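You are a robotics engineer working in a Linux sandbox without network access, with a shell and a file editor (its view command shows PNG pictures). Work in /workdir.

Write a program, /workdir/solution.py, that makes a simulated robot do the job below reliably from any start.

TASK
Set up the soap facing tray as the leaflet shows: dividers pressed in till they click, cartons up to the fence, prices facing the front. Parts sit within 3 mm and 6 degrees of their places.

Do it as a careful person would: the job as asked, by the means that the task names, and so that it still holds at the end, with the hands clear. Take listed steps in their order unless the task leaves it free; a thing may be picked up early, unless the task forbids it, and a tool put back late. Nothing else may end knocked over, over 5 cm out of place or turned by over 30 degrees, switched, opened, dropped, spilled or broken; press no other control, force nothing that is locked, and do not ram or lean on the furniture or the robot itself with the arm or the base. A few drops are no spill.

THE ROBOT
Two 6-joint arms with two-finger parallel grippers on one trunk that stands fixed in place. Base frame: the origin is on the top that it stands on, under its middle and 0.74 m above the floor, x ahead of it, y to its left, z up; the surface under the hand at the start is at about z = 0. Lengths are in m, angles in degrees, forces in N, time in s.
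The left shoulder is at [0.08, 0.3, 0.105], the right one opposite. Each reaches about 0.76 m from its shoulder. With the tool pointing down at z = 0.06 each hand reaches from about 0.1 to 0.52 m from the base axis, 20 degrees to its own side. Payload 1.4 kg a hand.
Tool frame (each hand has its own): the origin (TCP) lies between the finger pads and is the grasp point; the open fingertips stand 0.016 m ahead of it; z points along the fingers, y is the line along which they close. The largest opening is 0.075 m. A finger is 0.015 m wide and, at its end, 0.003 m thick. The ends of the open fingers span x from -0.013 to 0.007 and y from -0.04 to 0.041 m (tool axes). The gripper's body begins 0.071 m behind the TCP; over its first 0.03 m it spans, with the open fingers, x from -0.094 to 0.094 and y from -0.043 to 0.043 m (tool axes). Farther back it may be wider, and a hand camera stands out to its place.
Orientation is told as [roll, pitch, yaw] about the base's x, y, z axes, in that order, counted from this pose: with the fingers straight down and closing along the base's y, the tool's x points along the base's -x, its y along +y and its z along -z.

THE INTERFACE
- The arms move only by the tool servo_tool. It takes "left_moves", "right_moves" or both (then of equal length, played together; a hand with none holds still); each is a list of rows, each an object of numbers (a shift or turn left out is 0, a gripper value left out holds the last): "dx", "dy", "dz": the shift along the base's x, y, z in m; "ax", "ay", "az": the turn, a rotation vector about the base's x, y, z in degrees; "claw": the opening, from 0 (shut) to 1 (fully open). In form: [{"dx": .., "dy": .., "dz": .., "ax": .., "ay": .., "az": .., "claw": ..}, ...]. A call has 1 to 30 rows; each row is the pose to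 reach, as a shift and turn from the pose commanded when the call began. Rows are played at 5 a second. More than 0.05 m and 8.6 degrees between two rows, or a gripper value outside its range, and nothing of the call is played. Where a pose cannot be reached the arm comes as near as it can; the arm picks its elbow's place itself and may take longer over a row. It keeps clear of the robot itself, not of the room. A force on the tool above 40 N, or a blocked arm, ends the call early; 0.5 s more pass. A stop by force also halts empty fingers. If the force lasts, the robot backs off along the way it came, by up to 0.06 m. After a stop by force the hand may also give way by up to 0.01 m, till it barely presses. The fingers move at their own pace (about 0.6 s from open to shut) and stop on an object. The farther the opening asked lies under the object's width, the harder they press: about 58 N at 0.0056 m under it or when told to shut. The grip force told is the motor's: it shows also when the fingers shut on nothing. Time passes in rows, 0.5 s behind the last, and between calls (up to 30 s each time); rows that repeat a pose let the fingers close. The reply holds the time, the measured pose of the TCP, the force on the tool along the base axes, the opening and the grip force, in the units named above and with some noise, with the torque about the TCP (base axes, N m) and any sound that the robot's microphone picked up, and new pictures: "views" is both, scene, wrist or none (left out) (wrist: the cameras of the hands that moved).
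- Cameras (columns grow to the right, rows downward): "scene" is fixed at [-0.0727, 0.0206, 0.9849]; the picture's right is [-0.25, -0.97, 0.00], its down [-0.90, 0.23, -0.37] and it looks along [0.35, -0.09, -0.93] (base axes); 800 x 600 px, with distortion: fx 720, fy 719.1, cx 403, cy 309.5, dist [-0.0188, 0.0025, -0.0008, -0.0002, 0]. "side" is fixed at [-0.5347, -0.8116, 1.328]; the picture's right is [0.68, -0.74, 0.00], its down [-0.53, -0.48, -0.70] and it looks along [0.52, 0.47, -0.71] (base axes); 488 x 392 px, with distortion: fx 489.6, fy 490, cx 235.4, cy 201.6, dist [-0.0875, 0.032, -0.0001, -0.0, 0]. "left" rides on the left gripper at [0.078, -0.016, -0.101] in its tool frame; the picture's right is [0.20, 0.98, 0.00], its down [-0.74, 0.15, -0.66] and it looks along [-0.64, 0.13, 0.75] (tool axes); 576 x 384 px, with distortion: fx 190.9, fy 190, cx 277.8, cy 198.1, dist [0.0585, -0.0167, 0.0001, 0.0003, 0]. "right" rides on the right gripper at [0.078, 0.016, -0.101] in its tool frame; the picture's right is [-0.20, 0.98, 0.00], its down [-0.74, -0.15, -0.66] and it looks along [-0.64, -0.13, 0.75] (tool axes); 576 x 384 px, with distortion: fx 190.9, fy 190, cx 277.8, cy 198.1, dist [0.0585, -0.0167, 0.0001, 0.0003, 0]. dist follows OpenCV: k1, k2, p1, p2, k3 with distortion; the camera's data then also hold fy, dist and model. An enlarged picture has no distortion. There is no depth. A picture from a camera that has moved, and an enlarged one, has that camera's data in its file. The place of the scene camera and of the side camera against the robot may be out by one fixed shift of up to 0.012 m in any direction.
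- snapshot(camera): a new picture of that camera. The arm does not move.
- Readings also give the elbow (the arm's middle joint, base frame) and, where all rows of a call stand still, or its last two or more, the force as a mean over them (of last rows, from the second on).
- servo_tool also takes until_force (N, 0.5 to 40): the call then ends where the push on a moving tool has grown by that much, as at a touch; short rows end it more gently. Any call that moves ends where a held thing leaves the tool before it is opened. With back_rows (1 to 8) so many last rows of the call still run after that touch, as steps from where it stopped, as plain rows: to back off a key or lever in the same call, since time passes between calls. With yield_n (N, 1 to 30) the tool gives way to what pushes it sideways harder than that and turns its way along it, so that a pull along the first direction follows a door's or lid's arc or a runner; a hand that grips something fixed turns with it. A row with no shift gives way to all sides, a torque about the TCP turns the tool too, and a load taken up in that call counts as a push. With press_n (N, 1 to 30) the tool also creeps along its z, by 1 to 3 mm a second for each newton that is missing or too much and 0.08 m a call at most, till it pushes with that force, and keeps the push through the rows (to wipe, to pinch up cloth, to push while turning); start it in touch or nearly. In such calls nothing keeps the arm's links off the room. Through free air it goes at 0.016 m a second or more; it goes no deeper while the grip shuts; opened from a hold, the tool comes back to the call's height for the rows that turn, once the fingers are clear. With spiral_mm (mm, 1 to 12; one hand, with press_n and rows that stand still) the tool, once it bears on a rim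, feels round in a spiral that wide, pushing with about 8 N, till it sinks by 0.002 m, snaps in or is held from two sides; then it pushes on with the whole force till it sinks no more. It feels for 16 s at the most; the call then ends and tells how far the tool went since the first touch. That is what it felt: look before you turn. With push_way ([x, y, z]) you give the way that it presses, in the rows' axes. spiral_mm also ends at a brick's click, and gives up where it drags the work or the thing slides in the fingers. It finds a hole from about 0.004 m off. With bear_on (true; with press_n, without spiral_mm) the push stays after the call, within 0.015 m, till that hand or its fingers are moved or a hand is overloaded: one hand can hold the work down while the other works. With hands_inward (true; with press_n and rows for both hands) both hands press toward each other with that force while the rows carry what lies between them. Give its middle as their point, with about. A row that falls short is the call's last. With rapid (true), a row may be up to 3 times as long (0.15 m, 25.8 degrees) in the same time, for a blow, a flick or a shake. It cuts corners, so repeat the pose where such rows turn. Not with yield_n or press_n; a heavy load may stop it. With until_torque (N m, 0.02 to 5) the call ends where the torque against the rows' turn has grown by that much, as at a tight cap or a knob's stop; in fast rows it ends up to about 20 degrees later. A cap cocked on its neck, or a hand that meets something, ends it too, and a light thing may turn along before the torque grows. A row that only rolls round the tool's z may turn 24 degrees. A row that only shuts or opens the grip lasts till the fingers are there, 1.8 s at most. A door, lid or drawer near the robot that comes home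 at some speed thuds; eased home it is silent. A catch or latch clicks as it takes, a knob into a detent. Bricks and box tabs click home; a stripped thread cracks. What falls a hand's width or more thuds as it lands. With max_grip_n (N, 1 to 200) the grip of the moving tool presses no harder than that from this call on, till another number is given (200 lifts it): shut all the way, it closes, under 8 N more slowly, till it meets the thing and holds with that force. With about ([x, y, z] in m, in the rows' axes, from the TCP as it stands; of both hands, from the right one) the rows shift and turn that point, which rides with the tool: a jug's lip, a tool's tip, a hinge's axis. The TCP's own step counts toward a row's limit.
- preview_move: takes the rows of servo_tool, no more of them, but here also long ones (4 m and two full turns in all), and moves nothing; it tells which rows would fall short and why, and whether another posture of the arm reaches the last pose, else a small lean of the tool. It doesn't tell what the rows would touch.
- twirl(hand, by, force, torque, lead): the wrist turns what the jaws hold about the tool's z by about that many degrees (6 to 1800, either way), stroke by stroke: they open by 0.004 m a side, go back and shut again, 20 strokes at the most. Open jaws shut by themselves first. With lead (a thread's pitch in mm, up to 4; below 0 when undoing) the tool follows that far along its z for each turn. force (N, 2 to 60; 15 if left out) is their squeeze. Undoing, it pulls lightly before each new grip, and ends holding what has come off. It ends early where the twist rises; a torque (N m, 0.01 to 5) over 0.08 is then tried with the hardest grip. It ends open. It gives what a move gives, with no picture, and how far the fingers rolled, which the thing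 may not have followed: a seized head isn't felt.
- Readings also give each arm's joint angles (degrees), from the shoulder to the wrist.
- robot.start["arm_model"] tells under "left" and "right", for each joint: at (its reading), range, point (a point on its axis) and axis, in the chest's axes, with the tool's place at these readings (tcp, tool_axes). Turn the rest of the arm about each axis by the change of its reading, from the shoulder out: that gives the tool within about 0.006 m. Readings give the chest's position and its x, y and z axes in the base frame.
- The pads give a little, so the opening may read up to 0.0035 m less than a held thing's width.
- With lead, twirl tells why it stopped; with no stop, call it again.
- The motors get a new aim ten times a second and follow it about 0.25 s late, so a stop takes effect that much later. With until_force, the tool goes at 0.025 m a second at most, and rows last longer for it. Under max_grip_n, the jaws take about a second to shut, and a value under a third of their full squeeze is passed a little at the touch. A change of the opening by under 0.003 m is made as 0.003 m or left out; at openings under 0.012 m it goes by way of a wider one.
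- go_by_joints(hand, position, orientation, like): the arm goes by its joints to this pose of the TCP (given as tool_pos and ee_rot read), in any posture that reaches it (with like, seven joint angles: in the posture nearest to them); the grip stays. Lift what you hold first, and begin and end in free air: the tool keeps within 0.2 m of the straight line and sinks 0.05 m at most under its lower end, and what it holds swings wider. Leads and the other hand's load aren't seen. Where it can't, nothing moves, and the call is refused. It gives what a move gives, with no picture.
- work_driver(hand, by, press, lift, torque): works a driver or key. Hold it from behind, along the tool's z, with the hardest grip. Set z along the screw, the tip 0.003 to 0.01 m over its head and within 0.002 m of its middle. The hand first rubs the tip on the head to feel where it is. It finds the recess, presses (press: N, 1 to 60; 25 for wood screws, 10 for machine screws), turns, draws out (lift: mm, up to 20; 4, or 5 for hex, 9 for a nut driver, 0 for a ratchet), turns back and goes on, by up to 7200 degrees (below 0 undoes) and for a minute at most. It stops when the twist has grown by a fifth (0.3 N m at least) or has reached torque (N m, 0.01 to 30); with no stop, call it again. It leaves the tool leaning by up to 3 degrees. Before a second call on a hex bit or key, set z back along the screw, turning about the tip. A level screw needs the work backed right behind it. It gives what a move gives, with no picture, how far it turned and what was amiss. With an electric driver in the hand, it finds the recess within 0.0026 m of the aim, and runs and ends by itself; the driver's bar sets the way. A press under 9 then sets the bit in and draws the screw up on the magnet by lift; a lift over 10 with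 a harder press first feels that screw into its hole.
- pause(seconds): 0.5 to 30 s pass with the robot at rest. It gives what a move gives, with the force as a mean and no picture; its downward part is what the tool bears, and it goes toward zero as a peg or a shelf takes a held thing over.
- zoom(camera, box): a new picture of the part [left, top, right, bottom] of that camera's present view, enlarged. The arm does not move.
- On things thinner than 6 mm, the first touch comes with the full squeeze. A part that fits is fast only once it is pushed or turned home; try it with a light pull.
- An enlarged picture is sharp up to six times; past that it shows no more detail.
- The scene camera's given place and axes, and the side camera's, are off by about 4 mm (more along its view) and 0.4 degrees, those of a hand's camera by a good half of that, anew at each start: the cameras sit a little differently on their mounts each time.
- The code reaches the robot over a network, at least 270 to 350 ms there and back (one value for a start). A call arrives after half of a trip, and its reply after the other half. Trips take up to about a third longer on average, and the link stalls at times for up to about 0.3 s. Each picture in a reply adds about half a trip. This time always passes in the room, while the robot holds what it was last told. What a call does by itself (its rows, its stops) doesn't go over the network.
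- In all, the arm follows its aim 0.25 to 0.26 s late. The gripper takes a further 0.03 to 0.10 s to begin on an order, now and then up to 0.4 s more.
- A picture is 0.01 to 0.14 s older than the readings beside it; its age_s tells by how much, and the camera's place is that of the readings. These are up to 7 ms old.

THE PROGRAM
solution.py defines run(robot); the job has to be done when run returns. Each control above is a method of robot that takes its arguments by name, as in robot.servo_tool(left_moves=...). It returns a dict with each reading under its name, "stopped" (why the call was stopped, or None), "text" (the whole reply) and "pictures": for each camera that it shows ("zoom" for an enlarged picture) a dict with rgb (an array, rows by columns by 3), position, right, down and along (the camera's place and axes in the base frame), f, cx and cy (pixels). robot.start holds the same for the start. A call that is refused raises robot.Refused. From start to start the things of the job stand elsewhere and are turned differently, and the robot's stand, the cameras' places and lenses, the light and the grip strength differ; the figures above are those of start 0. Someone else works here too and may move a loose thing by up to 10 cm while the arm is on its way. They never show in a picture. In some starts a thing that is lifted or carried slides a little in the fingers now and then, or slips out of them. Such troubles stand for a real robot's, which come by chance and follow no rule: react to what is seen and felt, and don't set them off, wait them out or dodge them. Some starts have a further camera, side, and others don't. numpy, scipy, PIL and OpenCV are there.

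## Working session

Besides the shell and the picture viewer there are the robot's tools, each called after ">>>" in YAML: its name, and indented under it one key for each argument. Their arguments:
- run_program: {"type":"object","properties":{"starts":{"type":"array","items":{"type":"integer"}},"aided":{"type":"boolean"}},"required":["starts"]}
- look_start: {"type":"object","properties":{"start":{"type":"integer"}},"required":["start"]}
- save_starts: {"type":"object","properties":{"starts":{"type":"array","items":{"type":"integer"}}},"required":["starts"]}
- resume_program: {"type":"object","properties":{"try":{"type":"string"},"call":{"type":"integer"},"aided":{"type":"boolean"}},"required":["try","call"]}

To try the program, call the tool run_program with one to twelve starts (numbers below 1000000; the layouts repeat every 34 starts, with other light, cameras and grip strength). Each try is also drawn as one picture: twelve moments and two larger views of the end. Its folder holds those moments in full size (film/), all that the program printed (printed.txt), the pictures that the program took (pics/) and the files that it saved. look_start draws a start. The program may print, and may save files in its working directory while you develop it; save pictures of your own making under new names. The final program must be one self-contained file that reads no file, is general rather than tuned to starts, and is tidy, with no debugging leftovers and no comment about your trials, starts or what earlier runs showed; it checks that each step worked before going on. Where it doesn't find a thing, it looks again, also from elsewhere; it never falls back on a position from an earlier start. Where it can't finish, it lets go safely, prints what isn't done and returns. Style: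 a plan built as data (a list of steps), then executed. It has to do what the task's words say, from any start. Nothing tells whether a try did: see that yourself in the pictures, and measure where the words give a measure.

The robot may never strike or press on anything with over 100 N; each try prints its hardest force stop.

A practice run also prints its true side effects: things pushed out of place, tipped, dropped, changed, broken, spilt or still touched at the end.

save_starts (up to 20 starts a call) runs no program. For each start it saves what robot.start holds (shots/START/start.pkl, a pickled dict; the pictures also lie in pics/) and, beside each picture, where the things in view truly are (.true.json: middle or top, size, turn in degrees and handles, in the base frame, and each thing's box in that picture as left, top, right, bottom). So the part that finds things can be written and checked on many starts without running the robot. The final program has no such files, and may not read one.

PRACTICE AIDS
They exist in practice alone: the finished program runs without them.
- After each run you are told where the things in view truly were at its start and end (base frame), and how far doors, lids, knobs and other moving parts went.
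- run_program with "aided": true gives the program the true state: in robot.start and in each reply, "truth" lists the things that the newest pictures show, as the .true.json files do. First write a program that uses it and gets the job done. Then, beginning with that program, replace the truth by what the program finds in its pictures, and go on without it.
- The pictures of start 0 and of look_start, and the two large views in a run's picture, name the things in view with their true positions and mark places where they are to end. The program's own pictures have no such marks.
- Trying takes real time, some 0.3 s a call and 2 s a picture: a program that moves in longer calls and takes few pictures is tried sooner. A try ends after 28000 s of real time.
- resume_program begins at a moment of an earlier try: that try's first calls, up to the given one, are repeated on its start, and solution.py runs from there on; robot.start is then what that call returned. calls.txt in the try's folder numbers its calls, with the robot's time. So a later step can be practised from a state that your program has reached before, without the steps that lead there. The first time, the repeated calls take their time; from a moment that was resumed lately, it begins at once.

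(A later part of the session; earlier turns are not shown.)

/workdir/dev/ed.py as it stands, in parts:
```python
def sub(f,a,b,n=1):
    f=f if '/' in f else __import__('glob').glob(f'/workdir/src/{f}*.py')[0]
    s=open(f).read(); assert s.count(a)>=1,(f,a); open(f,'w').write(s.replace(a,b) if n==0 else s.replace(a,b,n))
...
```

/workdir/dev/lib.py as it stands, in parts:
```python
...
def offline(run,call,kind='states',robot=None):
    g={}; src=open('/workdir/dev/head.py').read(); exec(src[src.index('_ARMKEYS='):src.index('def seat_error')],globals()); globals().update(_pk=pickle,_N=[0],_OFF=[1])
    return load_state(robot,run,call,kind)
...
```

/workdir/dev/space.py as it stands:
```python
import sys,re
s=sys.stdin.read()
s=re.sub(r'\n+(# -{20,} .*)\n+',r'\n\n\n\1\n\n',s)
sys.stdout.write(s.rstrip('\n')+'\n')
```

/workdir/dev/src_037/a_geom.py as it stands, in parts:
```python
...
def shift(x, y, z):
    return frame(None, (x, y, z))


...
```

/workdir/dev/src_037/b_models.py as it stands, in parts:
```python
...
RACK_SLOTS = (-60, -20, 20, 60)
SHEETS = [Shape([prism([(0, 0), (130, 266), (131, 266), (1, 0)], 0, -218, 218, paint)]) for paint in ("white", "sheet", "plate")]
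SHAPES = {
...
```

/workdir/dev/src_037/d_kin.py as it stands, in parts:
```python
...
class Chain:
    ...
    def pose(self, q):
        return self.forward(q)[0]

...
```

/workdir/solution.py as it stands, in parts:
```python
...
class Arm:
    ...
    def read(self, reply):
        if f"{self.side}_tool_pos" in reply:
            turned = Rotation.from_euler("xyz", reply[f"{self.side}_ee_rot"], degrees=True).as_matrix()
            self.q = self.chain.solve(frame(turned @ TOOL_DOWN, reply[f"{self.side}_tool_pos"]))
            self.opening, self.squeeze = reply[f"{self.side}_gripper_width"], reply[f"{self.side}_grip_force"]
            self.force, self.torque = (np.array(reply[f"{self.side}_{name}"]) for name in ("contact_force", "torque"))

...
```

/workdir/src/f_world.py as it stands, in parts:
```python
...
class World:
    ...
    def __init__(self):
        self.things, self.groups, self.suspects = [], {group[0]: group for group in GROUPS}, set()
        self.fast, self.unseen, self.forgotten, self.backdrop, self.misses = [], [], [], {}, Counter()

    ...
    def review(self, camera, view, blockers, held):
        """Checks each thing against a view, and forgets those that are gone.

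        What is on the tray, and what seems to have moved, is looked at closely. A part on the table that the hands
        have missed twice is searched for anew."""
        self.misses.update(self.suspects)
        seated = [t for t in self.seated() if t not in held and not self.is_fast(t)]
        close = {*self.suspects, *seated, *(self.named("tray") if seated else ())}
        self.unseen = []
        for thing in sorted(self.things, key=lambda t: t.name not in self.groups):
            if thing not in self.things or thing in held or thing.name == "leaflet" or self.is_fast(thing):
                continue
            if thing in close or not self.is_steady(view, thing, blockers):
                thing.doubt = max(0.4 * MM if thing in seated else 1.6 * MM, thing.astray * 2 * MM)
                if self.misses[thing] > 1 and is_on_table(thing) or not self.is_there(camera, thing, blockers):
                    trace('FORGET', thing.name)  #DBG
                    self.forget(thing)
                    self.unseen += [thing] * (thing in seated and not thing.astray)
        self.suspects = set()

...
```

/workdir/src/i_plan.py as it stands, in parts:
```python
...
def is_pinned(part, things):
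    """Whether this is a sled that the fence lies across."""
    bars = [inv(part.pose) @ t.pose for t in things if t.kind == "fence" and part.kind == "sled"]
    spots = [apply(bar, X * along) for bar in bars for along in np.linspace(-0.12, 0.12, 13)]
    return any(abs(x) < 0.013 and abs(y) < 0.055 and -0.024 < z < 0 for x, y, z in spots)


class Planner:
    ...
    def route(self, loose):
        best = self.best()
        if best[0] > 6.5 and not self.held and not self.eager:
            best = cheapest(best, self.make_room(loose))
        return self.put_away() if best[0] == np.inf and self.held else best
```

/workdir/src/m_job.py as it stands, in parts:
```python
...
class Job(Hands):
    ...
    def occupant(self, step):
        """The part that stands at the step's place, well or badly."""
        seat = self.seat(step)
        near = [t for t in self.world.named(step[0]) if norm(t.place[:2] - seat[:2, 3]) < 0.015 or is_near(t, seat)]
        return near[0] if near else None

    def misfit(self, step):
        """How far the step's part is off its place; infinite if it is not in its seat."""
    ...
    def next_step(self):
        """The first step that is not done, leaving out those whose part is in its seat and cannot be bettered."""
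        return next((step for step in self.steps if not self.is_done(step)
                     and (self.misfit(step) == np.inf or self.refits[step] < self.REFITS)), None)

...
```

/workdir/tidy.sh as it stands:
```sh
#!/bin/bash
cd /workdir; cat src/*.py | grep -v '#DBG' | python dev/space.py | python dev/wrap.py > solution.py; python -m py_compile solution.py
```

```bash
cd /workdir/dev; export OMP_NUM_THREADS=1; sed -i 's/(131, 266), (1, 0)\], 0, -218, 218, paint)/(131, 266), (1, 0)], 0, -213, 213, paint)/' ../src/b_models.py; (cd ..; ./build.sh); cat t_route.py; cat e7.py; sed -n '/def load_state/,/^def /p' ../dev/*.py 2>/dev/null | head -40; grep -n "def offline" -A22 lib.py fake.py | head -50
```

```text
from fake import *
run,call,*step=sys.argv[1].split(); J=offline(run,int(call),robot=Replay); step=J.next_step(); print(step)
t0=time.time()
try: J.route(step)
except Trouble as t: print(t)
print(round(time.time()-t0),'s')
def run(robot):
    J=load_state(robot,RUN,CALL); J.steps=[]
    try: J.work_through(PLAN)
    except Trouble as t: print('Giving up',t)
    J.finish()
    for step in (step for stage in PLAN for step in stage if J.misfit(step) > Job.TOLERANCE): print('Not done',step)
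def load_state(robot,run,call,kind='states'):
    d=f'/workdir/runs/{run}/states'; S=_pk.load(open(f'{d}/../{kind}/{call}.pkl','rb')); J=Job(_Shim(robot,_pk.load(open(f'{d}/start.pkl','rb'))))
    T=J.world.things=[Thing(*t[:2]) for t in S['things']]; J.eye.pose=S['eye']; J.scene.table=S.get('table',J.scene.table); J.clutter.height,J.clutter.away=S.get('clutter',(J.clutter.height,J.clutter.away)); J.S=S; J.world.backdrop={k:v.astype(np.float32) for k,v in (S.get('backdrop') or {}).items()}; J.steps=S['steps']; J.world.fast=S['fast']; J.world.groups=S['groups']; J.tried=[(J.arms[a],k,p) for a,k,p in S['tried']]
    for t,s in zip(T,S['things']): t.doubt=s[2]; t.astray=len(s)>3 and s[3]
    for a,D in zip(J.arms,S['arms']):
        for k in _ARMKEYS: setattr(a,k,D.get(k,False))
        a.load=None if D['load'] is None else T[D['load']]; a.offset.state,a.offset.cover,a.offset.last=D['offset']; a.leg=D['leg'] and Leg(a,a.load,*D['leg'])
    _N[0]=call
    return J
def seat_error(world,part):
lib.py:29:def offline(run,call,kind='states',robot=None):
lib.py-30-    g={}; src=open('/workdir/dev/head.py').read(); exec(src[src.index('_ARMKEYS='):src.index('def seat_error')],globals()); globals().update(_pk=pickle,_N=[0],_OFF=[1])
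lib.py-31-    return load_state(robot,run,call,kind)
lib.py-32-np.set_printoptions(linewidth=200,suppress=True,precision=2)
lib.py-33-def seat_error(*a): return ''
lib.py-34-import os
lib.py-35-def picture_of(run,call):
lib.py-36-    d=f'/workdir/runs/{run}'; calls=[int(l.split()[0]) for l in open(d+'/texts.txt') if l.split()[1] in('zoom','snapshot')]
lib.py-37-    files=sorted((f for f in glob.glob(d+'/pics/*.json') if not os.path.basename(f).startswith('000')),key=lambda f:int(os.path.basename(f).split('_')[0]))
lib.py-38-    f=files[calls.index(call)]; P=json.load(open(f)); P['rgb']=cv2.imread(f[:-4]+'png')[...,::-1].copy(); return P
```

```bash
cd /workdir/dev; export OMP_NUM_THREADS=1; python t_route.py "037_start199 412"; ls ../runs/037_start199/states | sort -n | tr '\n' ' '; grep "=====" ../runs/037_start199/trace.txt | head -12; cat > t_pin.py <<'EOF'
from fake import *
J=offline('037_start199',412,robot=Replay); step=J.next_step(); part=J.occupant(step); print(step,J.misfit(step),is_pinned(part,J.world.things))
part.astray=True; print(J.misfit(step)); legs=J.route(step); print(legs[0].in_place,legs[0].part is part)
part.pose=part.pose@shift(-0.014,0,0); print(J.occupant(step),is_pinned(part,J.world.things))
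try: J.route(step)
except Trouble as t: print(t)
EOF
python t_pin.py x
```

```text
('sled', (-70, -21, 37))
route 0.6 sled [0.35 0.07 0.04] [('left', [[-1.0, -0.0, -0.0], [0.0, 0.17, -0.98], [0.0, 0.05, 0.02]])] last in place 
1 s
start.pkl 35.pkl 69.pkl 101.pkl 137.pkl 169.pkl 184.pkl 225.pkl 259.pkl 299.pkl 318.pkl 359.pkl 412.pkl 453.pkl 475.pkl 501.pkl 518.pkl 524.pkl 530.pkl 546.pkl 563.pkl 569.pkl 575.pkl 581.pkl 588.pkl 604.pkl 621.pkl 627.pkl 633.pkl 640.pkl [35] ===== ('divider', (105, 3.4, 33)) 1 140
[69] ===== ('divider', (35, 3.4, 33)) 1 192
[101] ===== ('divider', (-35, 3.4, 33)) 1 234
[137] ===== ('divider', (-105, 3.4, 33)) 1 276
[169] ===== ('sled', (70, -21, 37)) 1 319
[184] ===== ('sled', (70, -21, 37)) 2 344
[225] ===== ('sled', (0, -21, 37)) 1 403
[259] ===== ('sled', (-70, -21, 37)) 1 459
[299] ===== ('sled', (-70, -21, 37)) 2 528
[318] ===== ('fence', (0, -49.4, 27.5)) 1 558
[359] ===== ('pink ticket', (-70, -49.4, 40)) 1 627
[412] ===== ('sled', (-70, -21, 37)) 3 740
('sled', (-70, -21, 37)) 0.01360897351102719 True
inf
route 0.6 sled [0.35 0.07 0.04] [('left', [[-1.0, -0.0, -0.0], [0.0, 0.17, -0.98], [0.0, 0.05, 0.02]])] last in place 
True True
None True
no hand can bring the sled to its place
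```

```bash
cd /workdir/dev; export OMP_NUM_THREADS=1; python t_route.py "037_start199 259"; cd ..; ./tidy.sh; python dev/lint.py | grep -vE '^unused (local|parameter)'; wc -l solution.py; grep -n "DBG\|trace(" solution.py | head; python -c "import ast;ast.parse(open('solution.py').read())"
```

```text
('sled', (-70, -21, 37))
route 1.8 pink ticket [0.3  0.1  0.01] [('left', [[1.0, 0.0, 0.0], [0.0, 0.98, -0.17], [0.0, -0.01, 0.0]])] [0.16 0.06 0.01]  
2 s
unused globals ['carton_shape', 'run', 'ticket_shape']
attribute/method clashes {'hidden': ['Planner'], 'view': ['Camera'], 'locate': ['Arm'], 'bend': ['Offset'], 'lead': ['Arm'], 'misses': ['Arm'], 'height': ['Hands'], 'call': ['Rig'], 'value': ['Fit'], 'leg': ['Planner'], 'doubt': ['Fit'], 'aim': ['Hands'], 'pose': ['Chain', 'Offset', 'Arm'], 'weight': ['Offset'], 'corners': ['Thing']}
unused methods []
stored, never read []
defined twice []
3113 solution.py
2419:                  tries=10, hops=25 * (np.trace(cover[:3, :3]) > 0.01 ** 2))
STUCK 121 """Whether a part lies on the table so near the step's place that it could not be lifted past what goes there."""
```

```bash
cd /workdir/dev; python - <<'EOF'
from ed import *
sub('m_job','"""Whether a part lies on the table so near the step\'s place that it could not be lifted past what goes there."""','"""Whether a part lies so near the step\'s place that it could not be lifted past what goes there."""')
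EOF
cd ..; sed -i 's/self\.misses = \[\], \[\], \[\], {}, Counter()/self.missed = [], [], [], {}, Counter()/; s/self\.misses\.update(self\.suspects)/self.missed.update(self.suspects)/; s/self\.misses\[thing\]/self.missed[thing]/' src/f_world.py; grep -n "missed\|misses" src/f_world.py; ./tidy.sh; python dev/lint.py | grep -vE '^unused (local|parameter)' | cut -c1-100; cp solution.py dev/solution_038.py; rm -rf dev/src_038; cp -r src dev/src_038
```

```text
132:        self.fast, self.unseen, self.forgotten, self.backdrop, self.missed = [], [], [], {}, Counter()
170:        have missed twice is searched for anew."""
171:        self.missed.update(self.suspects)
180:                if self.missed[thing] > 1 and is_on_table(thing) or not self.is_there(camera, thing, blockers):
unused globals ['carton_shape', 'run', 'ticket_shape']
attribute/method clashes {'value': ['Fit'], 'hidden': ['Planner'], 'locate': ['Arm'], 'view': ['Came
unused methods []
stored, never read []
defined twice []
```

>>> run_program:
  starts: [229,231,233,223,224,225,226,227,228,230,232,234]
  aided: false

```text
start 229: the program ran to its end; ended at 917 s after 466 calls; force stops 0; side effects: none; picture: runs/038_start229/film.png
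truly, at the start (base frame, m): facing tray base middle [0.387, -0.031, 0.016], turned -94.0 degrees; pull sled middle [0.585, 0.366, 0.027], turned 122.0 degrees; pull sled middle [0.47, 0.259, 0.027], turned -67.0 degrees; pull sled middle [0.454, 0.157, 0.027], turned -105.0 degrees; front fence middle [0.504, -0.032, 0.023], turned -92.0 degrees; pink price ticket middle [0.272, -0.053, 0.006], turned -78.0 degrees; pink soap carton middle [0.265, -0.232, 0.036], turned 140.0 degrees; pink soap carton middle [0.472, -0.213, 0.036], turned -89.0 degrees; green price ticket middle [0.531, -0.262, 0.005], turned -14.0 degrees; green soap carton middle [0.379, -0.29, 0.036], turned -84.0 degrees; green soap carton middle [0.362, -0.208, 0.036], turned -77.0 degrees; yellow price ticket middle [0.211, 0.256, 0.005], turned -138.0 degrees; yellow soap carton middle [0.218, -0.319, 0.036], turned -78.0 degrees; yellow soap carton middle [0.453, -0.292, 0.036], turned 26.0 degrees; lane divider middle [0.312, 0.275, 0.033], turned -96.0 degrees; lane divider middle [0.308, 0.235, 0.033], turned -96.0 degrees
truly, at the end (base frame, m): facing tray base middle [0.387, -0.031, 0.016], turned -94.0 degrees; pull sled middle [0.37, 0.04, 0.037], turned -94.0 degrees; pull sled middle [0.366, -0.03, 0.037], turned -94.0 degrees; pull sled middle [0.361, -0.099, 0.037], turned -94.0 degrees; front fence middle [0.338, -0.028, 0.028], turned -94.0 degrees; pink price ticket middle [0.342, 0.043, 0.04], turned -94.0 degrees; pink soap carton middle [0.265, -0.232, 0.036], turned 140.0 degrees; pink soap carton middle [0.472, -0.213, 0.036], turned -89.0 degrees; green price ticket middle [0.337, -0.029, 0.04], turned -94.0 degrees; green soap carton middle [0.379, -0.29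, 0.036], turned -84.0 degrees; green soap carton middle [0.362, -0.208, 0.036], turned -77.0 degrees; yellow price ticket middle [0.211, 0.256, 0.005], turned -138.0 degrees; yellow soap carton middle [0.218, -0.319, 0.036], turned -78.0 degrees; yellow soap carton middle [0.453, -0.292, 0.036], turned 26.0 degrees; lane divider middle [0.387, -0.067, 0.033], turned -94.0 degrees; lane divider middle [0.392, 0.003, 0.033], turned -94.0 degrees
At the yellow ticket: the right arm was stopped: the pose is out of its reach.
While drawing back: the right arm was stopped: the pose is out of its reach.
While drawing back: the right arm was stopped: the pose is out of its reach.
While drawing back: the right arm was stopped: the pose is out of its reach.
Giving up: the hands cannot get clear.
While finishing: the right arm was stopped: the pose is out of its reach.
While finishing: the right arm was stopped: the pose is out of its reach.
While finishing: the right arm was stopped: the pose is out of its reach.
Not done: the yellow ticket at (70, -49.4, 40) mm on the tray.
Not done: the pink carton at (-70, -27.8, 50) mm on the tray.
Not done: the green carton at (0, -27.8, 50) mm on the tray.
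Not done: the yellow carton at (70, -27.8, 50) mm on the tray.
Not done: the pink carton at (-70, 3.2, 50) mm on the tray.
Not done: the green carton at (0, 3.2, 50) mm on the tray.
Not done: the yellow carton at (70, 3.2, 50) mm on the tray.

start 231: the program ran to its end; ended at 778 s after 333 calls; force stops 0; side effects: ft divider0 is still touched; picture: runs/038_start231/film.png
truly, at the start (base frame, m): facing tray base middle [0.391, -0.021, 0.016], turned -92.0 degrees; pull sled middle [0.63, 0.392, 0.027], turned 107.0 degrees; pull sled middle [0.461, 0.282, 0.027], turned -62.0 degrees; pull sled middle [0.44, 0.193, 0.027], turned -90.0 degrees; front fence middle [0.51, 0.03, 0.023], turned -92.0 degrees; pink price ticket middle [0.188, 0.189, 0.005], turned 31.0 degrees; pink soap carton middle [0.236, -0.187, 0.036], turned -83.0 degrees; pink soap carton middle [0.432, -0.21, 0.036], turned -76.0 degrees; green price ticket middle [0.344, -0.227, 0.005], turned -117.0 degrees; green soap carton middle [0.383, -0.329, 0.036], turned -95.0 degrees; green soap carton middle [0.502, -0.181, 0.036], turned -84.0 degrees; yellow price ticket middle [0.183, 0.11, 0.005], turned -158.0 degrees; yellow soap carton middle [0.256, -0.3, 0.036], turned -141.0 degrees; yellow soap carton middle [0.449, -0.31, 0.036], turned -178.0 degrees; lane divider middle [0.309, 0.274, 0.033], turned -92.0 degrees; lane divider middle [0.308, 0.234, 0.033], turned -92.0 degrees
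truly, at the end (base frame, m): facing tray base middle [0.391, -0.021, 0.016], turned -92.0 degrees; pull sled middle [0.63, 0.392, 0.027], turned 107.0 degrees; pull sled middle [0.461, 0.282, 0.027], turned -62.0 degrees; pull sled middle [0.44, 0.193, 0.027], turned -90.0 degrees; front fence middle [0.51, 0.03, 0.023], turned -92.0 degrees; pink price ticket middle [0.188, 0.189, 0.005], turned 31.0 degrees; pink soap carton middle [0.236, -0.187, 0.036], turned -83.0 degrees; pink soap carton middle [0.432, -0.21, 0.036], turned -76.0 degrees; green price ticket middle [0.344, -0.227, 0.005], turned -117.0 degrees; green soap carton middle [0.383, -0.329, 0.036], turned -95.0 degrees; green soap carton middle [0.502, -0.181, 0.036], turned -84.0 degrees; yellow price ticket middle [0.183, 0.11, 0.005], turned -158.0 degrees; yellow soap carton middle [0.256, -0.3, 0.036], turned -141.0 degrees; yellow soap carton middle [0.449, -0.31, 0.036], turned -178.0 degrees; lane divider middle [0.29, 0.264, 0.06], turned -93.0 degrees; lane divider middle [0.308, 0.228, 0.033], turned -92.0 degrees
er and the tray as expected.
At the divider: the divider has not clicked.
At the divider: the left fingers did not close on the divider.
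At the divider: the left fingers did not close on the divider.
At the divider: the left fingers did not close on the divider.
At the divider: the left fingers did not close on the divider.
At the divider: something keeps the right fingers from the divider.
At the divider: the left fingers did not close on the divider.
At the divider: the left camera does not show the divider and the tray as expected.
At the divider: the left camera does not show the divider and the tray as expected.
At the divider: the left camera does not show the divider and the tray as expected.
At the divider: the left camera does not show the divider and the tray as expected.
At the divider: the left camera does not show the divider and the tray as expected.
At the divider: the left camera does not show the divider and the rack as expected.
At the divider: the left camera does not show the divider and the tray as expected.
At the divider: the left camera does not show the divider as expected.
At the divider: the left camera does not show the divider as expected.
At the divider: the left camera does not show the divider as expected.
Giving up: the divider cannot be brought to its place.
While finishing: the left camera does not show the divider and the rack as expected.
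While finishing: the left camera does not show the divider and the tray as expected.
While finishing: the left camera does not show the divider and the rack as expected.
Not done: the divider at (-105, 3.4, 33) mm on the tray.
Not done: the divider at (-35, 3.4, 33) mm on the tray.
Not done: the divider at (35, 3.4, 33) mm on the tray.
Not done: the sled at (-70, -21, 37) mm on the tray.
Not done: the sled at (0, -21, 37) mm on the tray.
Not done: the sled at (70, -21, 37) mm on the tray.
Not done: the fence at (0, -49.4, 27.5) mm on the tray.
Not done: the pink ticket at (-70, -49.4, 40) mm on the tray.
Not done: the green ticket at (0, -49.4, 40) mm on the tray.
Not done: the yellow ticket at (70, -49.4, 40) mm on the tray.
Not done: the pink carton at (-70, -27.8, 50) mm on the tray.
Not done: the green carton at (0, -27.8, 50) mm on the tray.
Not done: the yellow carton at (70, -27.8, 50) mm on the tray.
Not done: the pink carton at (-70, 3.2, 50) mm on the tray.
Not done: the green carton at (0, 3.2, 50) mm on the tray.
Not done: the yellow carton at (70, 3.2, 50) mm on the tray.

start 233: the program ran to its end; ended at 1844 s after 990 calls; force stops 0; side effects: none; picture: runs/038_start233/film.png
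truly, at the start (base frame, m): facing tray base middle [0.386, 0.006, 0.016], turned -85.0 degrees; pull sled middle [0.553, 0.359, 0.027], turned 100.0 degrees; pull sled middle [0.433, 0.267, 0.027], turned -100.0 degrees; pull sled middle [0.462, 0.195, 0.027], turned -92.0 degrees; front fence middle [0.505, -0.01, 0.023], turned -90.0 degrees; pink price ticket middle [0.288, 0.105, 0.005], turned 94.0 degrees; pink soap carton middle [0.192, -0.17, 0.036], turned -112.0 degrees; pink soap carton middle [0.528, -0.199, 0.036], turned -55.0 degrees; green price ticket middle [0.195, 0.158, 0.005], turned -98.0 degrees; green soap carton middle [0.261, -0.217, 0.036], turned -57.0 degrees; green soap carton middle [0.374, -0.247, 0.036], turned -118.0 degrees; yellow price ticket middle [0.388, 0.345, 0.005], turned -88.0 degrees; yellow soap carton middle [0.269, -0.346, 0.036], turned -98.0 degrees; yellow soap carton middle [0.432, -0.18, 0.036], turned -86.0 degrees; lane divider middle [0.29, 0.327, 0.033], turned -87.0 degrees; lane divider middle [0.292, 0.288, 0.033], turned -87.0 degrees
truly, at the end (base frame, m): facing tray base middle [0.386, 0.006, 0.016], turned -85.0 degrees; pull sled middle [0.359, 0.074, 0.037], turned -86.0 degrees; pull sled middle [0.37, -0.065, 0.037], turned -86.0 degrees; pull sled middle [0.363, 0.004, 0.037], turned -86.0 degrees; front fence middle [0.336, 0.002, 0.028], turned -85.0 degrees; pink price ticket middle [0.33, 0.073, 0.04], turned -85.0 degrees; pink soap carton middle [0.35, 0.073, 0.05], turned -85.0 degrees; pink soap carton middle [0.384, 0.077, 0.05], turned -85.0 degrees; green price ticket middle [0.336, 0.001, 0.04], turned -85.0 degrees; green soap carton middle [0.389, 0.006, 0.05], turned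 -85.0 degrees; green soap carton middle [0.357, 0.004, 0.05], turned -85.0 degrees; yellow price ticket middle [0.342, -0.068, 0.04], turned -85.0 degrees; yellow soap carton middle [0.362, -0.065, 0.05], turned -85.0 degrees; yellow soap carton middle [0.393, -0.064, 0.05], turned -85.0 degrees; lane divider middle [0.391, -0.029, 0.033], turned -85.0 degrees; lane divider middle [0.385, 0.041, 0.033], turned -85.0 degrees

start 223: the program ran to its end; ended at 1924 s after 970 calls; force stops 0; side effects: none; picture: runs/038_start223/film.png
truly, at the start (base frame, m): facing tray base middle [0.374, -0.013, 0.016], turned -97.0 degrees; pull sled middle [0.533, 0.325, 0.027], turned -84.0 degrees; pull sled middle [0.384, 0.281, 0.027], turned -119.0 degrees; pull sled middle [0.439, 0.186, 0.027], turned -98.0 degrees; front fence middle [0.499, 0.019, 0.023], turned -92.0 degrees; pink price ticket middle [0.229, -0.159, 0.005], turned -95.0 degrees; pink soap carton middle [0.286, -0.19, 0.036], turned -123.0 degrees; pink soap carton middle [0.523, -0.174, 0.036], turned -84.0 degrees; green price ticket middle [0.224, 0.12, 0.005], turned 171.0 degrees; green soap carton middle [0.397, -0.327, 0.036], turned -74.0 degrees; green soap carton middle [0.409, -0.211, 0.036], turned -51.0 degrees; yellow price ticket middle [0.168, -0.138, 0.005], turned -162.0 degrees; yellow soap carton middle [0.145, -0.211, 0.036], turned -39.0 degrees; yellow soap carton middle [0.45, -0.309, 0.036], turned -91.0 degrees; lane divider middle [0.18, 0.307, 0.033], turned -78.0 degrees; lane divider middle [0.188, 0.268, 0.033], turned -78.0 degrees
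truly, at the end (base frame, m): facing tray base middle [0.374, -0.013, 0.016], turned -97.0 degrees; pull sled middle [0.362, 0.059, 0.037], turned -96.0 degrees; pull sled middle [0.346, -0.081, 0.037], turned -97.0 degrees; pull sled middle [0.354, -0.012, 0.037], turned -97.0 degrees; front fence middle [0.325, -0.008, 0.028], turned -97.0 degrees; pink price ticket middle [0.333, 0.061, 0.04], turned -96.0 degrees; pink soap carton middle [0.353, 0.059, 0.05], turned -97.0 degrees; pink soap carton middle [0.387, 0.055, 0.05], turned 83.0 degrees; green price ticket middle [0.325, -0.007, 0.04], turned -97.0 degrees; green soap carton middle [0.346, -0.009, 0.05], turned -97.0 degrees; green soap carton middle [0.377, -0.014, 0.05], turned -97.0 degrees; yellow price ticket middle [0.317, -0.078, 0.04], turned -97.0 degrees; yellow soap carton middle [0.369, -0.083, 0.05], turned 84.0 degrees; yellow soap carton middle [0.338, -0.079, 0.05], turned -96.0 degrees; lane divider middle [0.389, 0.091, 0.033], turned 83.0 degrees; lane divider middle [0.381, 0.021, 0.033], turned -97.0 degrees
At the sled: the left camera does not show the sled as expected.
At the yellow carton: the left arm was stopped: the pose is out of its reach.

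start 224: the program ran to its end; ended at 1455 s after 812 calls; force stops 0; side effects: none; picture: runs/038_start224/film.png
truly, at the start (base frame, m): facing tray base middle [0.37, -0.043, 0.016], turned -93.0 degrees; pull sled middle [0.569, 0.357, 0.027], turned -88.0 degrees; pull sled middle [0.409, 0.279, 0.027], turned 171.0 degrees; pull sled middle [0.451, 0.158, 0.027], turned -66.0 degrees; front fence middle [0.493, -0.078, 0.023], turned -91.0 degrees; pink price ticket middle [0.213, -0.242, 0.005], turned 77.0 degrees; pink soap carton middle [0.177, -0.132, 0.036], turned -102.0 degrees; pink soap carton middle [0.537, -0.205, 0.036], turned -77.0 degrees; green price ticket middle [0.177, 0.179, 0.005], turned -74.0 degrees; green soap carton middle [0.278, -0.227, 0.036], turned -101.0 degrees; green soap carton middle [0.355, -0.279, 0.036], turned 1.0 degrees; yellow price ticket middle [0.201, 0.243, 0.005], turned 99.0 degrees; yellow soap carton middle [0.399, -0.36, 0.036], turned -61.0 degrees; yellow soap carton middle [0.553, -0.283, 0.036], turned -114.0 degrees; lane divider middle [0.304, 0.278, 0.033], turned -93.0 degrees; lane divider middle [0.301, 0.238, 0.033], turned -93.0 degrees
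truly, at the end (base frame, m): facing tray base middle [0.37, -0.043, 0.016], turned -93.0 degrees; pull sled middle [0.353, 0.028, 0.037], turned -93.0 degrees; pull sled middle [0.35, -0.042, 0.037], turned -93.0 degrees; pull sled middle [0.346, -0.112, 0.037], turned -93.0 degrees; front fence middle [0.321, -0.04, 0.028], turned -93.0 degrees; pink price ticket middle [0.324, 0.03, 0.04], turned -93.0 degrees; pink soap carton middle [0.345, 0.029, 0.05], turned -93.0 degrees; pink soap carton middle [0.376, 0.026, 0.05], turned -93.0 degrees; green price ticket middle [0.32, -0.041, 0.04], turned -93.0 degrees; green soap carton middle [0.342, -0.041, 0.05], turned -93.0 degrees; green soap carton middle [0.373, -0.043, 0.05], turned -93.0 degrees; yellow price ticket middle [0.317, -0.111, 0.04], turned -93.0 degrees; yellow soap carton middle [0.338, -0.112, 0.05], turned -93.0 degrees; yellow soap carton middle [0.37, -0.113, 0.05], turned -93.0 degrees; lane divider middle [0.374, -0.008, 0.033], turned -93.0 degrees; lane divider middle [0.378, 0.062, 0.033], turned -93.0 degrees
At the sled: no hand can bring the sled to its place.
At the sled: no hand can bring the sled to its place.
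At the sled: no hand can bring the sled to its place.
At the sled: no hand can bring the sled to its place.
At the sled: no hand can bring the sled to its place.
At the sled: no hand can bring the sled to its place.

start 225: the program ran to its end; ended at 1329 s after 711 calls; force stops 0; side effects: none; picture: runs/038_start225/film.png
truly, at the start (base frame, m): facing tray base middle [0.383, -0.006, 0.016], turned -88.0 degrees; pull sled middle [0.445, 0.337, 0.027], turned -98.0 degrees; pull sled middle [0.425, 0.258, 0.027], turned -91.0 degrees; pull sled middle [0.452, 0.175, 0.027], turned -96.0 degrees; front fence middle [0.505, -0.01, 0.023], turned -90.0 degrees; pink price ticket middle [0.199, 0.274, 0.005], turned 102.0 degrees; pink soap carton middle [0.3, -0.232, 0.036], turned 38.0 degrees; pink soap carton middle [0.544, -0.156, 0.036], turned -98.0 degrees; green price ticket middle [0.527, -0.235, 0.005], turned 79.0 degrees; green soap carton middle [0.364, -0.333, 0.036], turned -128.0 degrees; green soap carton middle [0.378, -0.224, 0.036], turned 47.0 degrees; yellow price ticket middle [0.182, -0.058, 0.005], turned 155.0 degrees; yellow soap carton middle [0.158, -0.194, 0.036], turned -70.0 degrees; yellow soap carton middle [0.484, -0.282, 0.036], turned -116.0 degrees; lane divider middle [0.296, 0.278, 0.033], turned -91.0 degrees; lane divider middle [0.295, 0.238, 0.033], turned -91.0 degrees
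truly, at the end (base frame, m): facing tray base middle [0.383, -0.006, 0.016], turned -88.0 degrees; pull sled middle [0.361, -0.007, 0.037], turned -88.0 degrees; pull sled middle [0.366, -0.077, 0.037], turned -87.0 degrees; pull sled middle [0.359, 0.063, 0.037], turned -87.0 degrees; front fence middle [0.334, -0.009, 0.028], turned -88.0 degrees; pink price ticket middle [0.33, 0.062, 0.04], turned -88.0 degrees; pink soap carton middle [0.351, 0.062, 0.05], turned 92.0 degrees; pink soap carton middle [0.383, 0.063, 0.05], turned -87.0 degrees; green price ticket middle [0.333, -0.009, 0.04], turned -88.0 degrees; green soap carton middle [0.354, -0.007, 0.05], turned -88.0 degrees; green soap carton middle [0.385, -0.005, 0.05], turned 93.0 degrees; yellow price ticket middle [0.336, -0.077, 0.04], turned -87.0 degrees; yellow soap carton middle [0.389, -0.076, 0.05], turned -88.0 degrees; yellow soap carton middle [0.358, -0.077, 0.05], turned -88.0 degrees; lane divider middle [0.387, -0.041, 0.033], turned -88.0 degrees; lane divider middle [0.384, 0.029, 0.033], turned -87.0 degrees

start 226: the program ran to its end; ended at 1619 s after 822 calls; force stops 0; side effects: none; picture: runs/038_start226/film.png
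truly, at the start (base frame, m): facing tray base middle [0.383, 0.085, 0.016], turned -95.0 degrees; pull sled middle [0.422, 0.461, 0.027], turned -88.0 degrees; pull sled middle [0.452, 0.37, 0.027], turned -106.0 degrees; pull sled middle [0.403, 0.288, 0.027], turned -97.0 degrees; front fence middle [0.497, 0.114, 0.023], turned -90.0 degrees; pink price ticket middle [0.2, 0.19, 0.005], turned -121.0 degrees; pink soap carton middle [0.299, -0.099, 0.036], turned -83.0 degrees; pink soap carton middle [0.506, -0.11, 0.036], turned -76.0 degrees; green price ticket middle [0.193, -0.061, 0.005], turned 143.0 degrees; green soap carton middle [0.408, -0.234, 0.036], turned -106.0 degrees; green soap carton middle [0.393, -0.111, 0.036], turned -133.0 degrees; yellow price ticket middle [0.187, 0.106, 0.005], turned -101.0 degrees; yellow soap carton middle [0.178, -0.203, 0.036], turned -108.0 degrees; yellow soap carton middle [0.488, -0.239, 0.036], turned -104.0 degrees; lane divider middle [0.242, 0.4, 0.033], turned -109.0 degrees; lane divider middle [0.229, 0.362, 0.033], turned -109.0 degrees
truly, at the end (base frame, m): facing tray base middle [0.383, 0.085, 0.016], turned -95.0 degrees; pull sled middle [0.368, 0.156, 0.037], turned -95.0 degrees; pull sled middle [0.36, 0.087, 0.037], turned -95.0 degrees; pull sled middle [0.356, 0.017, 0.037], turned -95.0 degrees; front fence middle [0.334, 0.089, 0.028], turned -95.0 degrees; pink price ticket middle [0.338, 0.159, 0.04], turned -95.0 degrees; pink soap carton middle [0.361, 0.156, 0.05], turned -93.0 degrees; pink soap carton middle [0.392, 0.155, 0.05], turned 86.0 degrees; green price ticket middle [0.333, 0.089, 0.04], turned -94.0 degrees; green soap carton middle [0.385, 0.084, 0.05],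 turned -94.0 degrees; green soap carton middle [0.355, 0.086, 0.05], turned -95.0 degrees; yellow price ticket middle [0.328, 0.02, 0.04], turned -95.0 degrees; yellow soap carton middle [0.38, 0.014, 0.05], turned -94.0 degrees; yellow soap carton middle [0.35, 0.017, 0.05], turned -94.0 degrees; lane divider middle [0.377, -0.02, 0.033], turned -94.0 degrees; lane divider middle [0.382, 0.049, 0.033], turned -95.0 degrees
At the sled: the left camera does not show the sled as expected.
At the green ticket: the right arm was stopped: stopped in row 11 (right hand): the held thing left the tool; the commanded pose is now the measured one.
The green ticket has slipped out of the right hand.

start 227: the program ran to its end; ended at 1667 s after 897 calls; force stops 0; side effects: none; picture: runs/038_start227/film.png
truly, at the start (base frame, m): facing tray base middle [0.366, 0.092, 0.016], turned -90.0 degrees; pull sled middle [0.484, 0.45, 0.027], turned 91.0 degrees; pull sled middle [0.42, 0.36, 0.027], turned -80.0 degrees; pull sled middle [0.444, 0.266, 0.027], turned -93.0 degrees; front fence middle [0.504, 0.104, 0.023], turned -85.0 degrees; pink price ticket middle [0.181, 0.162, 0.005], turned 78.0 degrees; pink soap carton middle [0.287, -0.091, 0.036], turned -103.0 degrees; pink soap carton middle [0.528, -0.126, 0.036], turned -175.0 degrees; green price ticket middle [0.309, -0.301, 0.005], turned -88.0 degrees; green soap carton middle [0.39, -0.182, 0.036], turned -10.0 degrees; green soap carton middle [0.349, -0.098, 0.036], turned -100.0 degrees; yellow price ticket middle [0.21, 0.23, 0.005], turned -82.0 degrees; yellow soap carton middle [0.251, -0.169, 0.036], turned -57.0 degrees; yellow soap carton middle [0.599, -0.182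, 0.036], turned -102.0 degrees; lane divider middle [0.262, 0.42, 0.033], turned -96.0 degrees; lane divider middle [0.258, 0.38, 0.033], turned -96.0 degrees
truly, at the end (base frame, m): facing tray base middle [0.366, 0.092, 0.016], turned -90.0 degrees; pull sled middle [0.345, 0.163, 0.037], turned -90.0 degrees; pull sled middle [0.345, 0.022, 0.037], turned -90.0 degrees; pull sled middle [0.345, 0.092, 0.037], turned -90.0 degrees; front fence middle [0.317, 0.093, 0.028], turned -90.0 degrees; pink price ticket middle [0.317, 0.163, 0.04], turned -90.0 degrees; pink soap carton middle [0.337, 0.163, 0.05], turned -90.0 degrees; pink soap carton middle [0.368, 0.163, 0.05], turned -91.0 degrees; green price ticket middle [0.317, 0.091, 0.04], turned -90.0 degrees; green soap carton middle [0.37, 0.092, 0.05], turned -90.0 degrees; green soap carton middle [0.338, 0.091, 0.05], turned -90.0 degrees; yellow price ticket middle [0.317, 0.021, 0.04], turned -90.0 degrees; yellow soap carton middle [0.338, 0.022, 0.05], turned -90.0 degrees; yellow soap carton middle [0.37, 0.022, 0.05], turned -90.0 degrees; lane divider middle [0.369, -0.013, 0.033], turned -90.0 degrees; lane divider middle [0.369, 0.057, 0.033], turned -90.0 degrees
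At the yellow ticket: the yellow ticket sticks in its guides.
At the green carton: the green carton does not go between its guides.

start 228: the program ran to its end; ended at 1505 s after 801 calls; force stops 0; side effects: none; picture: runs/038_start228/film.png
truly, at the start (base frame, m): facing tray base middle [0.388, 0.0, 0.016], turned -91.0 degrees; pull sled middle [0.51, 0.365, 0.027], turned -90.0 degrees; pull sled middle [0.453, 0.267, 0.027], turned -103.0 degrees; pull sled middle [0.454, 0.186, 0.027], turned -79.0 degrees; front fence middle [0.499, 0.015, 0.023], turned -86.0 degrees; pink price ticket middle [0.274, 0.041, 0.005], turned 74.0 degrees; pink soap carton middle [0.306, -0.204, 0.036], turned 120.0 degrees; pink soap carton middle [0.456, -0.204, 0.036], turned -76.0 degrees; green price ticket middle [0.372, -0.159, 0.005], turned 0.0 degrees; green soap carton middle [0.383, -0.356, 0.036], turned 11.0 degrees; green soap carton middle [0.396, -0.228, 0.036], turned -76.0 degrees; yellow price ticket middle [0.205, -0.148, 0.005], turned 53.0 degrees; yellow soap carton middle [0.333, -0.288, 0.036], turned 56.0 degrees; yellow soap carton middle [0.456, -0.332, 0.036], turned -77.0 degrees; lane divider middle [0.306, 0.308, 0.033], turned -116.0 degrees; lane divider middle [0.289, 0.272, 0.033], turned -116.0 degrees
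truly, at the end (base frame, m): facing tray base middle [0.388, 0.0, 0.016], turned -91.0 degrees; pull sled middle [0.366, -0.069, 0.037], turned -92.0 degrees; pull sled middle [0.367, 0.071, 0.037], turned -91.0 degrees; pull sled middle [0.366, 0.001, 0.037], turned -91.0 degrees; front fence middle [0.338, 0.001, 0.028], turned -91.0 degrees; pink price ticket middle [0.339, 0.071, 0.04], turned -91.0 degrees; pink soap carton middle [0.393, 0.071, 0.05], turned 90.0 degrees; pink soap carton middle [0.362, 0.071, 0.05], turned -91.0 degrees; green price ticket middle [0.338, 0.002, 0.04], turned -91.0 degrees; green soap carton middle [0.392, 0.0, 0.05], turned 90.0 degrees; green soap carton middle [0.36, 0.001, 0.05], turned -91.0 degrees; yellow price ticket middle [0.337, -0.068, 0.04], turned -92.0 degrees; yellow soap carton middle [0.359, -0.069, 0.05], turned 89.0 degrees; yellow soap carton middle [0.39, -0.069, 0.05], turned -92.0 degrees; lane divider middle [0.389, -0.105, 0.033], turned -91.0 degrees; lane divider middle [0.39, -0.035, 0.033], turned -91.0 degrees

start 230: the program ran to its end; ended at 1382 s after 710 calls; force stops 0; side effects: none; picture: runs/038_start230/film.png
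truly, at the start (base frame, m): facing tray base middle [0.369, -0.035, 0.016], turned -85.0 degrees; pull sled middle [0.572, 0.377, 0.027], turned -96.0 degrees; pull sled middle [0.466, 0.284, 0.027], turned 73.0 degrees; pull sled middle [0.464, 0.191, 0.027], turned -95.0 degrees; front fence middle [0.502, 0.005, 0.023], turned -82.0 degrees; pink price ticket middle [0.203, -0.154, 0.005], turned -142.0 degrees; pink soap carton middle [0.296, -0.228, 0.036], turned -96.0 degrees; pink soap carton middle [0.544, -0.214, 0.036], turned -125.0 degrees; green price ticket middle [0.184, 0.039, 0.005], turned -68.0 degrees; green soap carton middle [0.366, -0.345, 0.036], turned -78.0 degrees; green soap carton middle [0.441, -0.213, 0.036], turned -74.0 degrees; yellow price ticket middle [0.19, -0.218, 0.005], turned -82.0 degrees; yellow soap carton middle [0.266, -0.308, 0.036], turned -100.0 degrees; yellow soap carton middle [0.488, -0.355, 0.036], turned -159.0 degrees; lane divider middle [0.292, 0.328, 0.033], turned -87.0 degrees; lane divider middle [0.293, 0.288, 0.033], turned -87.0 degrees
truly, at the end (base frame, m): facing tray base middle [0.369, -0.035, 0.016], turned -85.0 degrees; pull sled middle [0.342, 0.033, 0.037], turned -86.0 degrees; pull sled middle [0.354, -0.107, 0.037], turned -85.0 degrees; pull sled middle [0.348, -0.037, 0.037], turned -85.0 degrees; front fence middle [0.319, -0.039, 0.028], turned -85.0 degrees; pink price ticket middle [0.313, 0.031, 0.04], turned -86.0 degrees; pink soap carton middle [0.335, 0.032, 0.05], turned -85.0 degrees; pink soap carton middle [0.365, 0.035, 0.05], turned -85.0 degrees; green price ticket middle [0.319, -0.04, 0.04], turned -85.0 degrees; green soap carton middle [0.34, -0.037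, 0.05], turned -84.0 degrees; green soap carton middle [0.372, -0.034, 0.05], turned -85.0 degrees; yellow price ticket middle [0.325, -0.108, 0.04], turned -86.0 degrees; yellow soap carton middle [0.347, -0.107, 0.05], turned -85.0 degrees; yellow soap carton middle [0.378, -0.104, 0.05], turned -85.0 degrees; lane divider middle [0.362, 0.069, 0.033], turned -85.0 degrees; lane divider middle [0.368, 0.0, 0.033], turned -85.0 degrees

start 232: the program ran to its end; ended at 1777 s after 922 calls; force stops 0; side effects: none; picture: runs/038_start232/film.png
truly, at the start (base frame, m): facing tray base middle [0.369, 0.078, 0.016], turned -90.0 degrees; pull sled middle [0.57, 0.427, 0.027], turned -90.0 degrees; pull sled middle [0.432, 0.406, 0.027], turned -96.0 degrees; pull sled middle [0.41, 0.283, 0.027], turned -92.0 degrees; front fence middle [0.497, 0.102, 0.023], turned -87.0 degrees; pink price ticket middle [0.201, 0.041, 0.005], turned -14.0 degrees; pink soap carton middle [0.266, -0.131, 0.036], turned -87.0 degrees; pink soap carton middle [0.465, -0.128, 0.036], turned 6.0 degrees; green price ticket middle [0.161, -0.123, 0.005], turned 109.0 degrees; green soap carton middle [0.349, -0.205, 0.036], turned -121.0 degrees; green soap carton middle [0.341, -0.1, 0.036], turned -84.0 degrees; yellow price ticket middle [0.218, -0.061, 0.005], turned 115.0 degrees; yellow soap carton middle [0.272, -0.243, 0.036], turned -118.0 degrees; yellow soap carton middle [0.496, -0.2, 0.036], turned -98.0 degrees; lane divider middle [0.255, 0.361, 0.033], turned -91.0 degrees; lane divider middle [0.255, 0.321, 0.033], turned -91.0 degrees
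truly, at the end (base frame, m): facing tray base middle [0.369, 0.078, 0.016], turned -90.0 degrees; pull sled middle [0.347, 0.147, 0.037], turned -90.0 degrees; pull sled middle [0.347, 0.078, 0.037], turned -90.0 degrees; pull sled middle [0.347, 0.008, 0.037], turned -90.0 degrees; front fence middle [0.319, 0.078, 0.028], turned -90.0 degrees; pink price ticket middle [0.319, 0.149, 0.04], turned -90.0 degrees; pink soap carton middle [0.341, 0.147, 0.05], turned -90.0 degrees; pink soap carton middle [0.372, 0.147, 0.05], turned 90.0 degrees; green price ticket middle [0.319, 0.078, 0.04], turned -91.0 degrees; green soap carton middle [0.373, 0.078, 0.05], turned -90.0 degrees; green soap carton middle [0.34, 0.078, 0.05], turned -90.0 degrees; yellow price ticket middle [0.319, 0.007, 0.04], turned -90.0 degrees; yellow soap carton middle [0.34, 0.007, 0.05], turned -90.0 degrees; yellow soap carton middle [0.373, 0.008, 0.05], turned -90.0 degrees; lane divider middle [0.371, 0.043, 0.033], turned -90.0 degrees; lane divider middle [0.371, 0.183, 0.033], turned -90.0 degrees

start 234: the program ran to its end; ended at 1635 s after 846 calls; force stops 0; side effects: none; picture: runs/038_start234/film.png
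truly, at the start (base frame, m): facing tray base middle [0.389, 0.098, 0.016], turned -87.0 degrees; pull sled middle [0.473, 0.437, 0.027], turned -93.0 degrees; pull sled middle [0.46, 0.348, 0.027], turned -89.0 degrees; pull sled middle [0.469, 0.269, 0.027], turned -87.0 degrees; front fence middle [0.507, 0.09, 0.023], turned -89.0 degrees; pink price ticket middle [0.262, -0.153, 0.005], turned -5.0 degrees; pink soap carton middle [0.287, -0.099, 0.036], turned 33.0 degrees; pink soap carton middle [0.586, -0.083, 0.036], turned -64.0 degrees; green price ticket middle [0.319, -0.224, 0.005], turned 110.0 degrees; green soap carton middle [0.386, -0.242, 0.036], turned -69.0 degrees; green soap carton middle [0.397, -0.11, 0.036], turned -98.0 degrees; yellow price ticket middle [0.19, 0.246, 0.005], turned -125.0 degrees; yellow soap carton middle [0.182, -0.163, 0.036], turned -76.0 degrees; yellow soap carton middle [0.457, -0.158, 0.036], turned -113.0 degrees; lane divider middle [0.294, 0.397, 0.033], turned -81.0 degrees; lane divider middle [0.301, 0.358, 0.033], turned -81.0 degrees
truly, at the end (base frame, m): facing tray base middle [0.389, 0.098, 0.016], turned -87.0 degrees; pull sled middle [0.364, 0.167, 0.037], turned -87.0 degrees; pull sled middle [0.371, 0.027, 0.037], turned -87.0 degrees; pull sled middle [0.369, 0.097, 0.037], turned -87.0 degrees; front fence middle [0.339, 0.095, 0.028], turned -87.0 degrees; pink price ticket middle [0.335, 0.166, 0.04], turned -87.0 degrees; pink soap carton middle [0.356, 0.165, 0.05], turned 93.0 degrees; pink soap carton middle [0.388, 0.168, 0.05], turned 93.0 degrees; green price ticket middle [0.339, 0.096, 0.04], turned -87.0 degrees; green soap carton middle [0.392, 0.098, 0.05], turned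 -86.0 degrees; green soap carton middle [0.36, 0.096, 0.05], turned -87.0 degrees; yellow price ticket middle [0.343, 0.024, 0.04], turned -87.0 degrees; yellow soap carton middle [0.396, 0.028, 0.05], turned -87.0 degrees; yellow soap carton middle [0.366, 0.027, 0.05], turned -86.0 degrees; lane divider middle [0.389, 0.133, 0.033], turned -87.0 degrees; lane divider middle [0.398, -0.007, 0.033], turned -86.0 degrees
At the yellow carton: the right arm was stopped: stopped in row 7 (right hand): the held thing left the tool; the commanded pose is now the measured one.
The yellow carton has slipped out of the right hand.
At the yellow carton: the right arm was stopped: stopped in row 5 (right hand): the held thing left the tool; the commanded pose is now the measured one.
The yellow carton has slipped out of the right hand.
```

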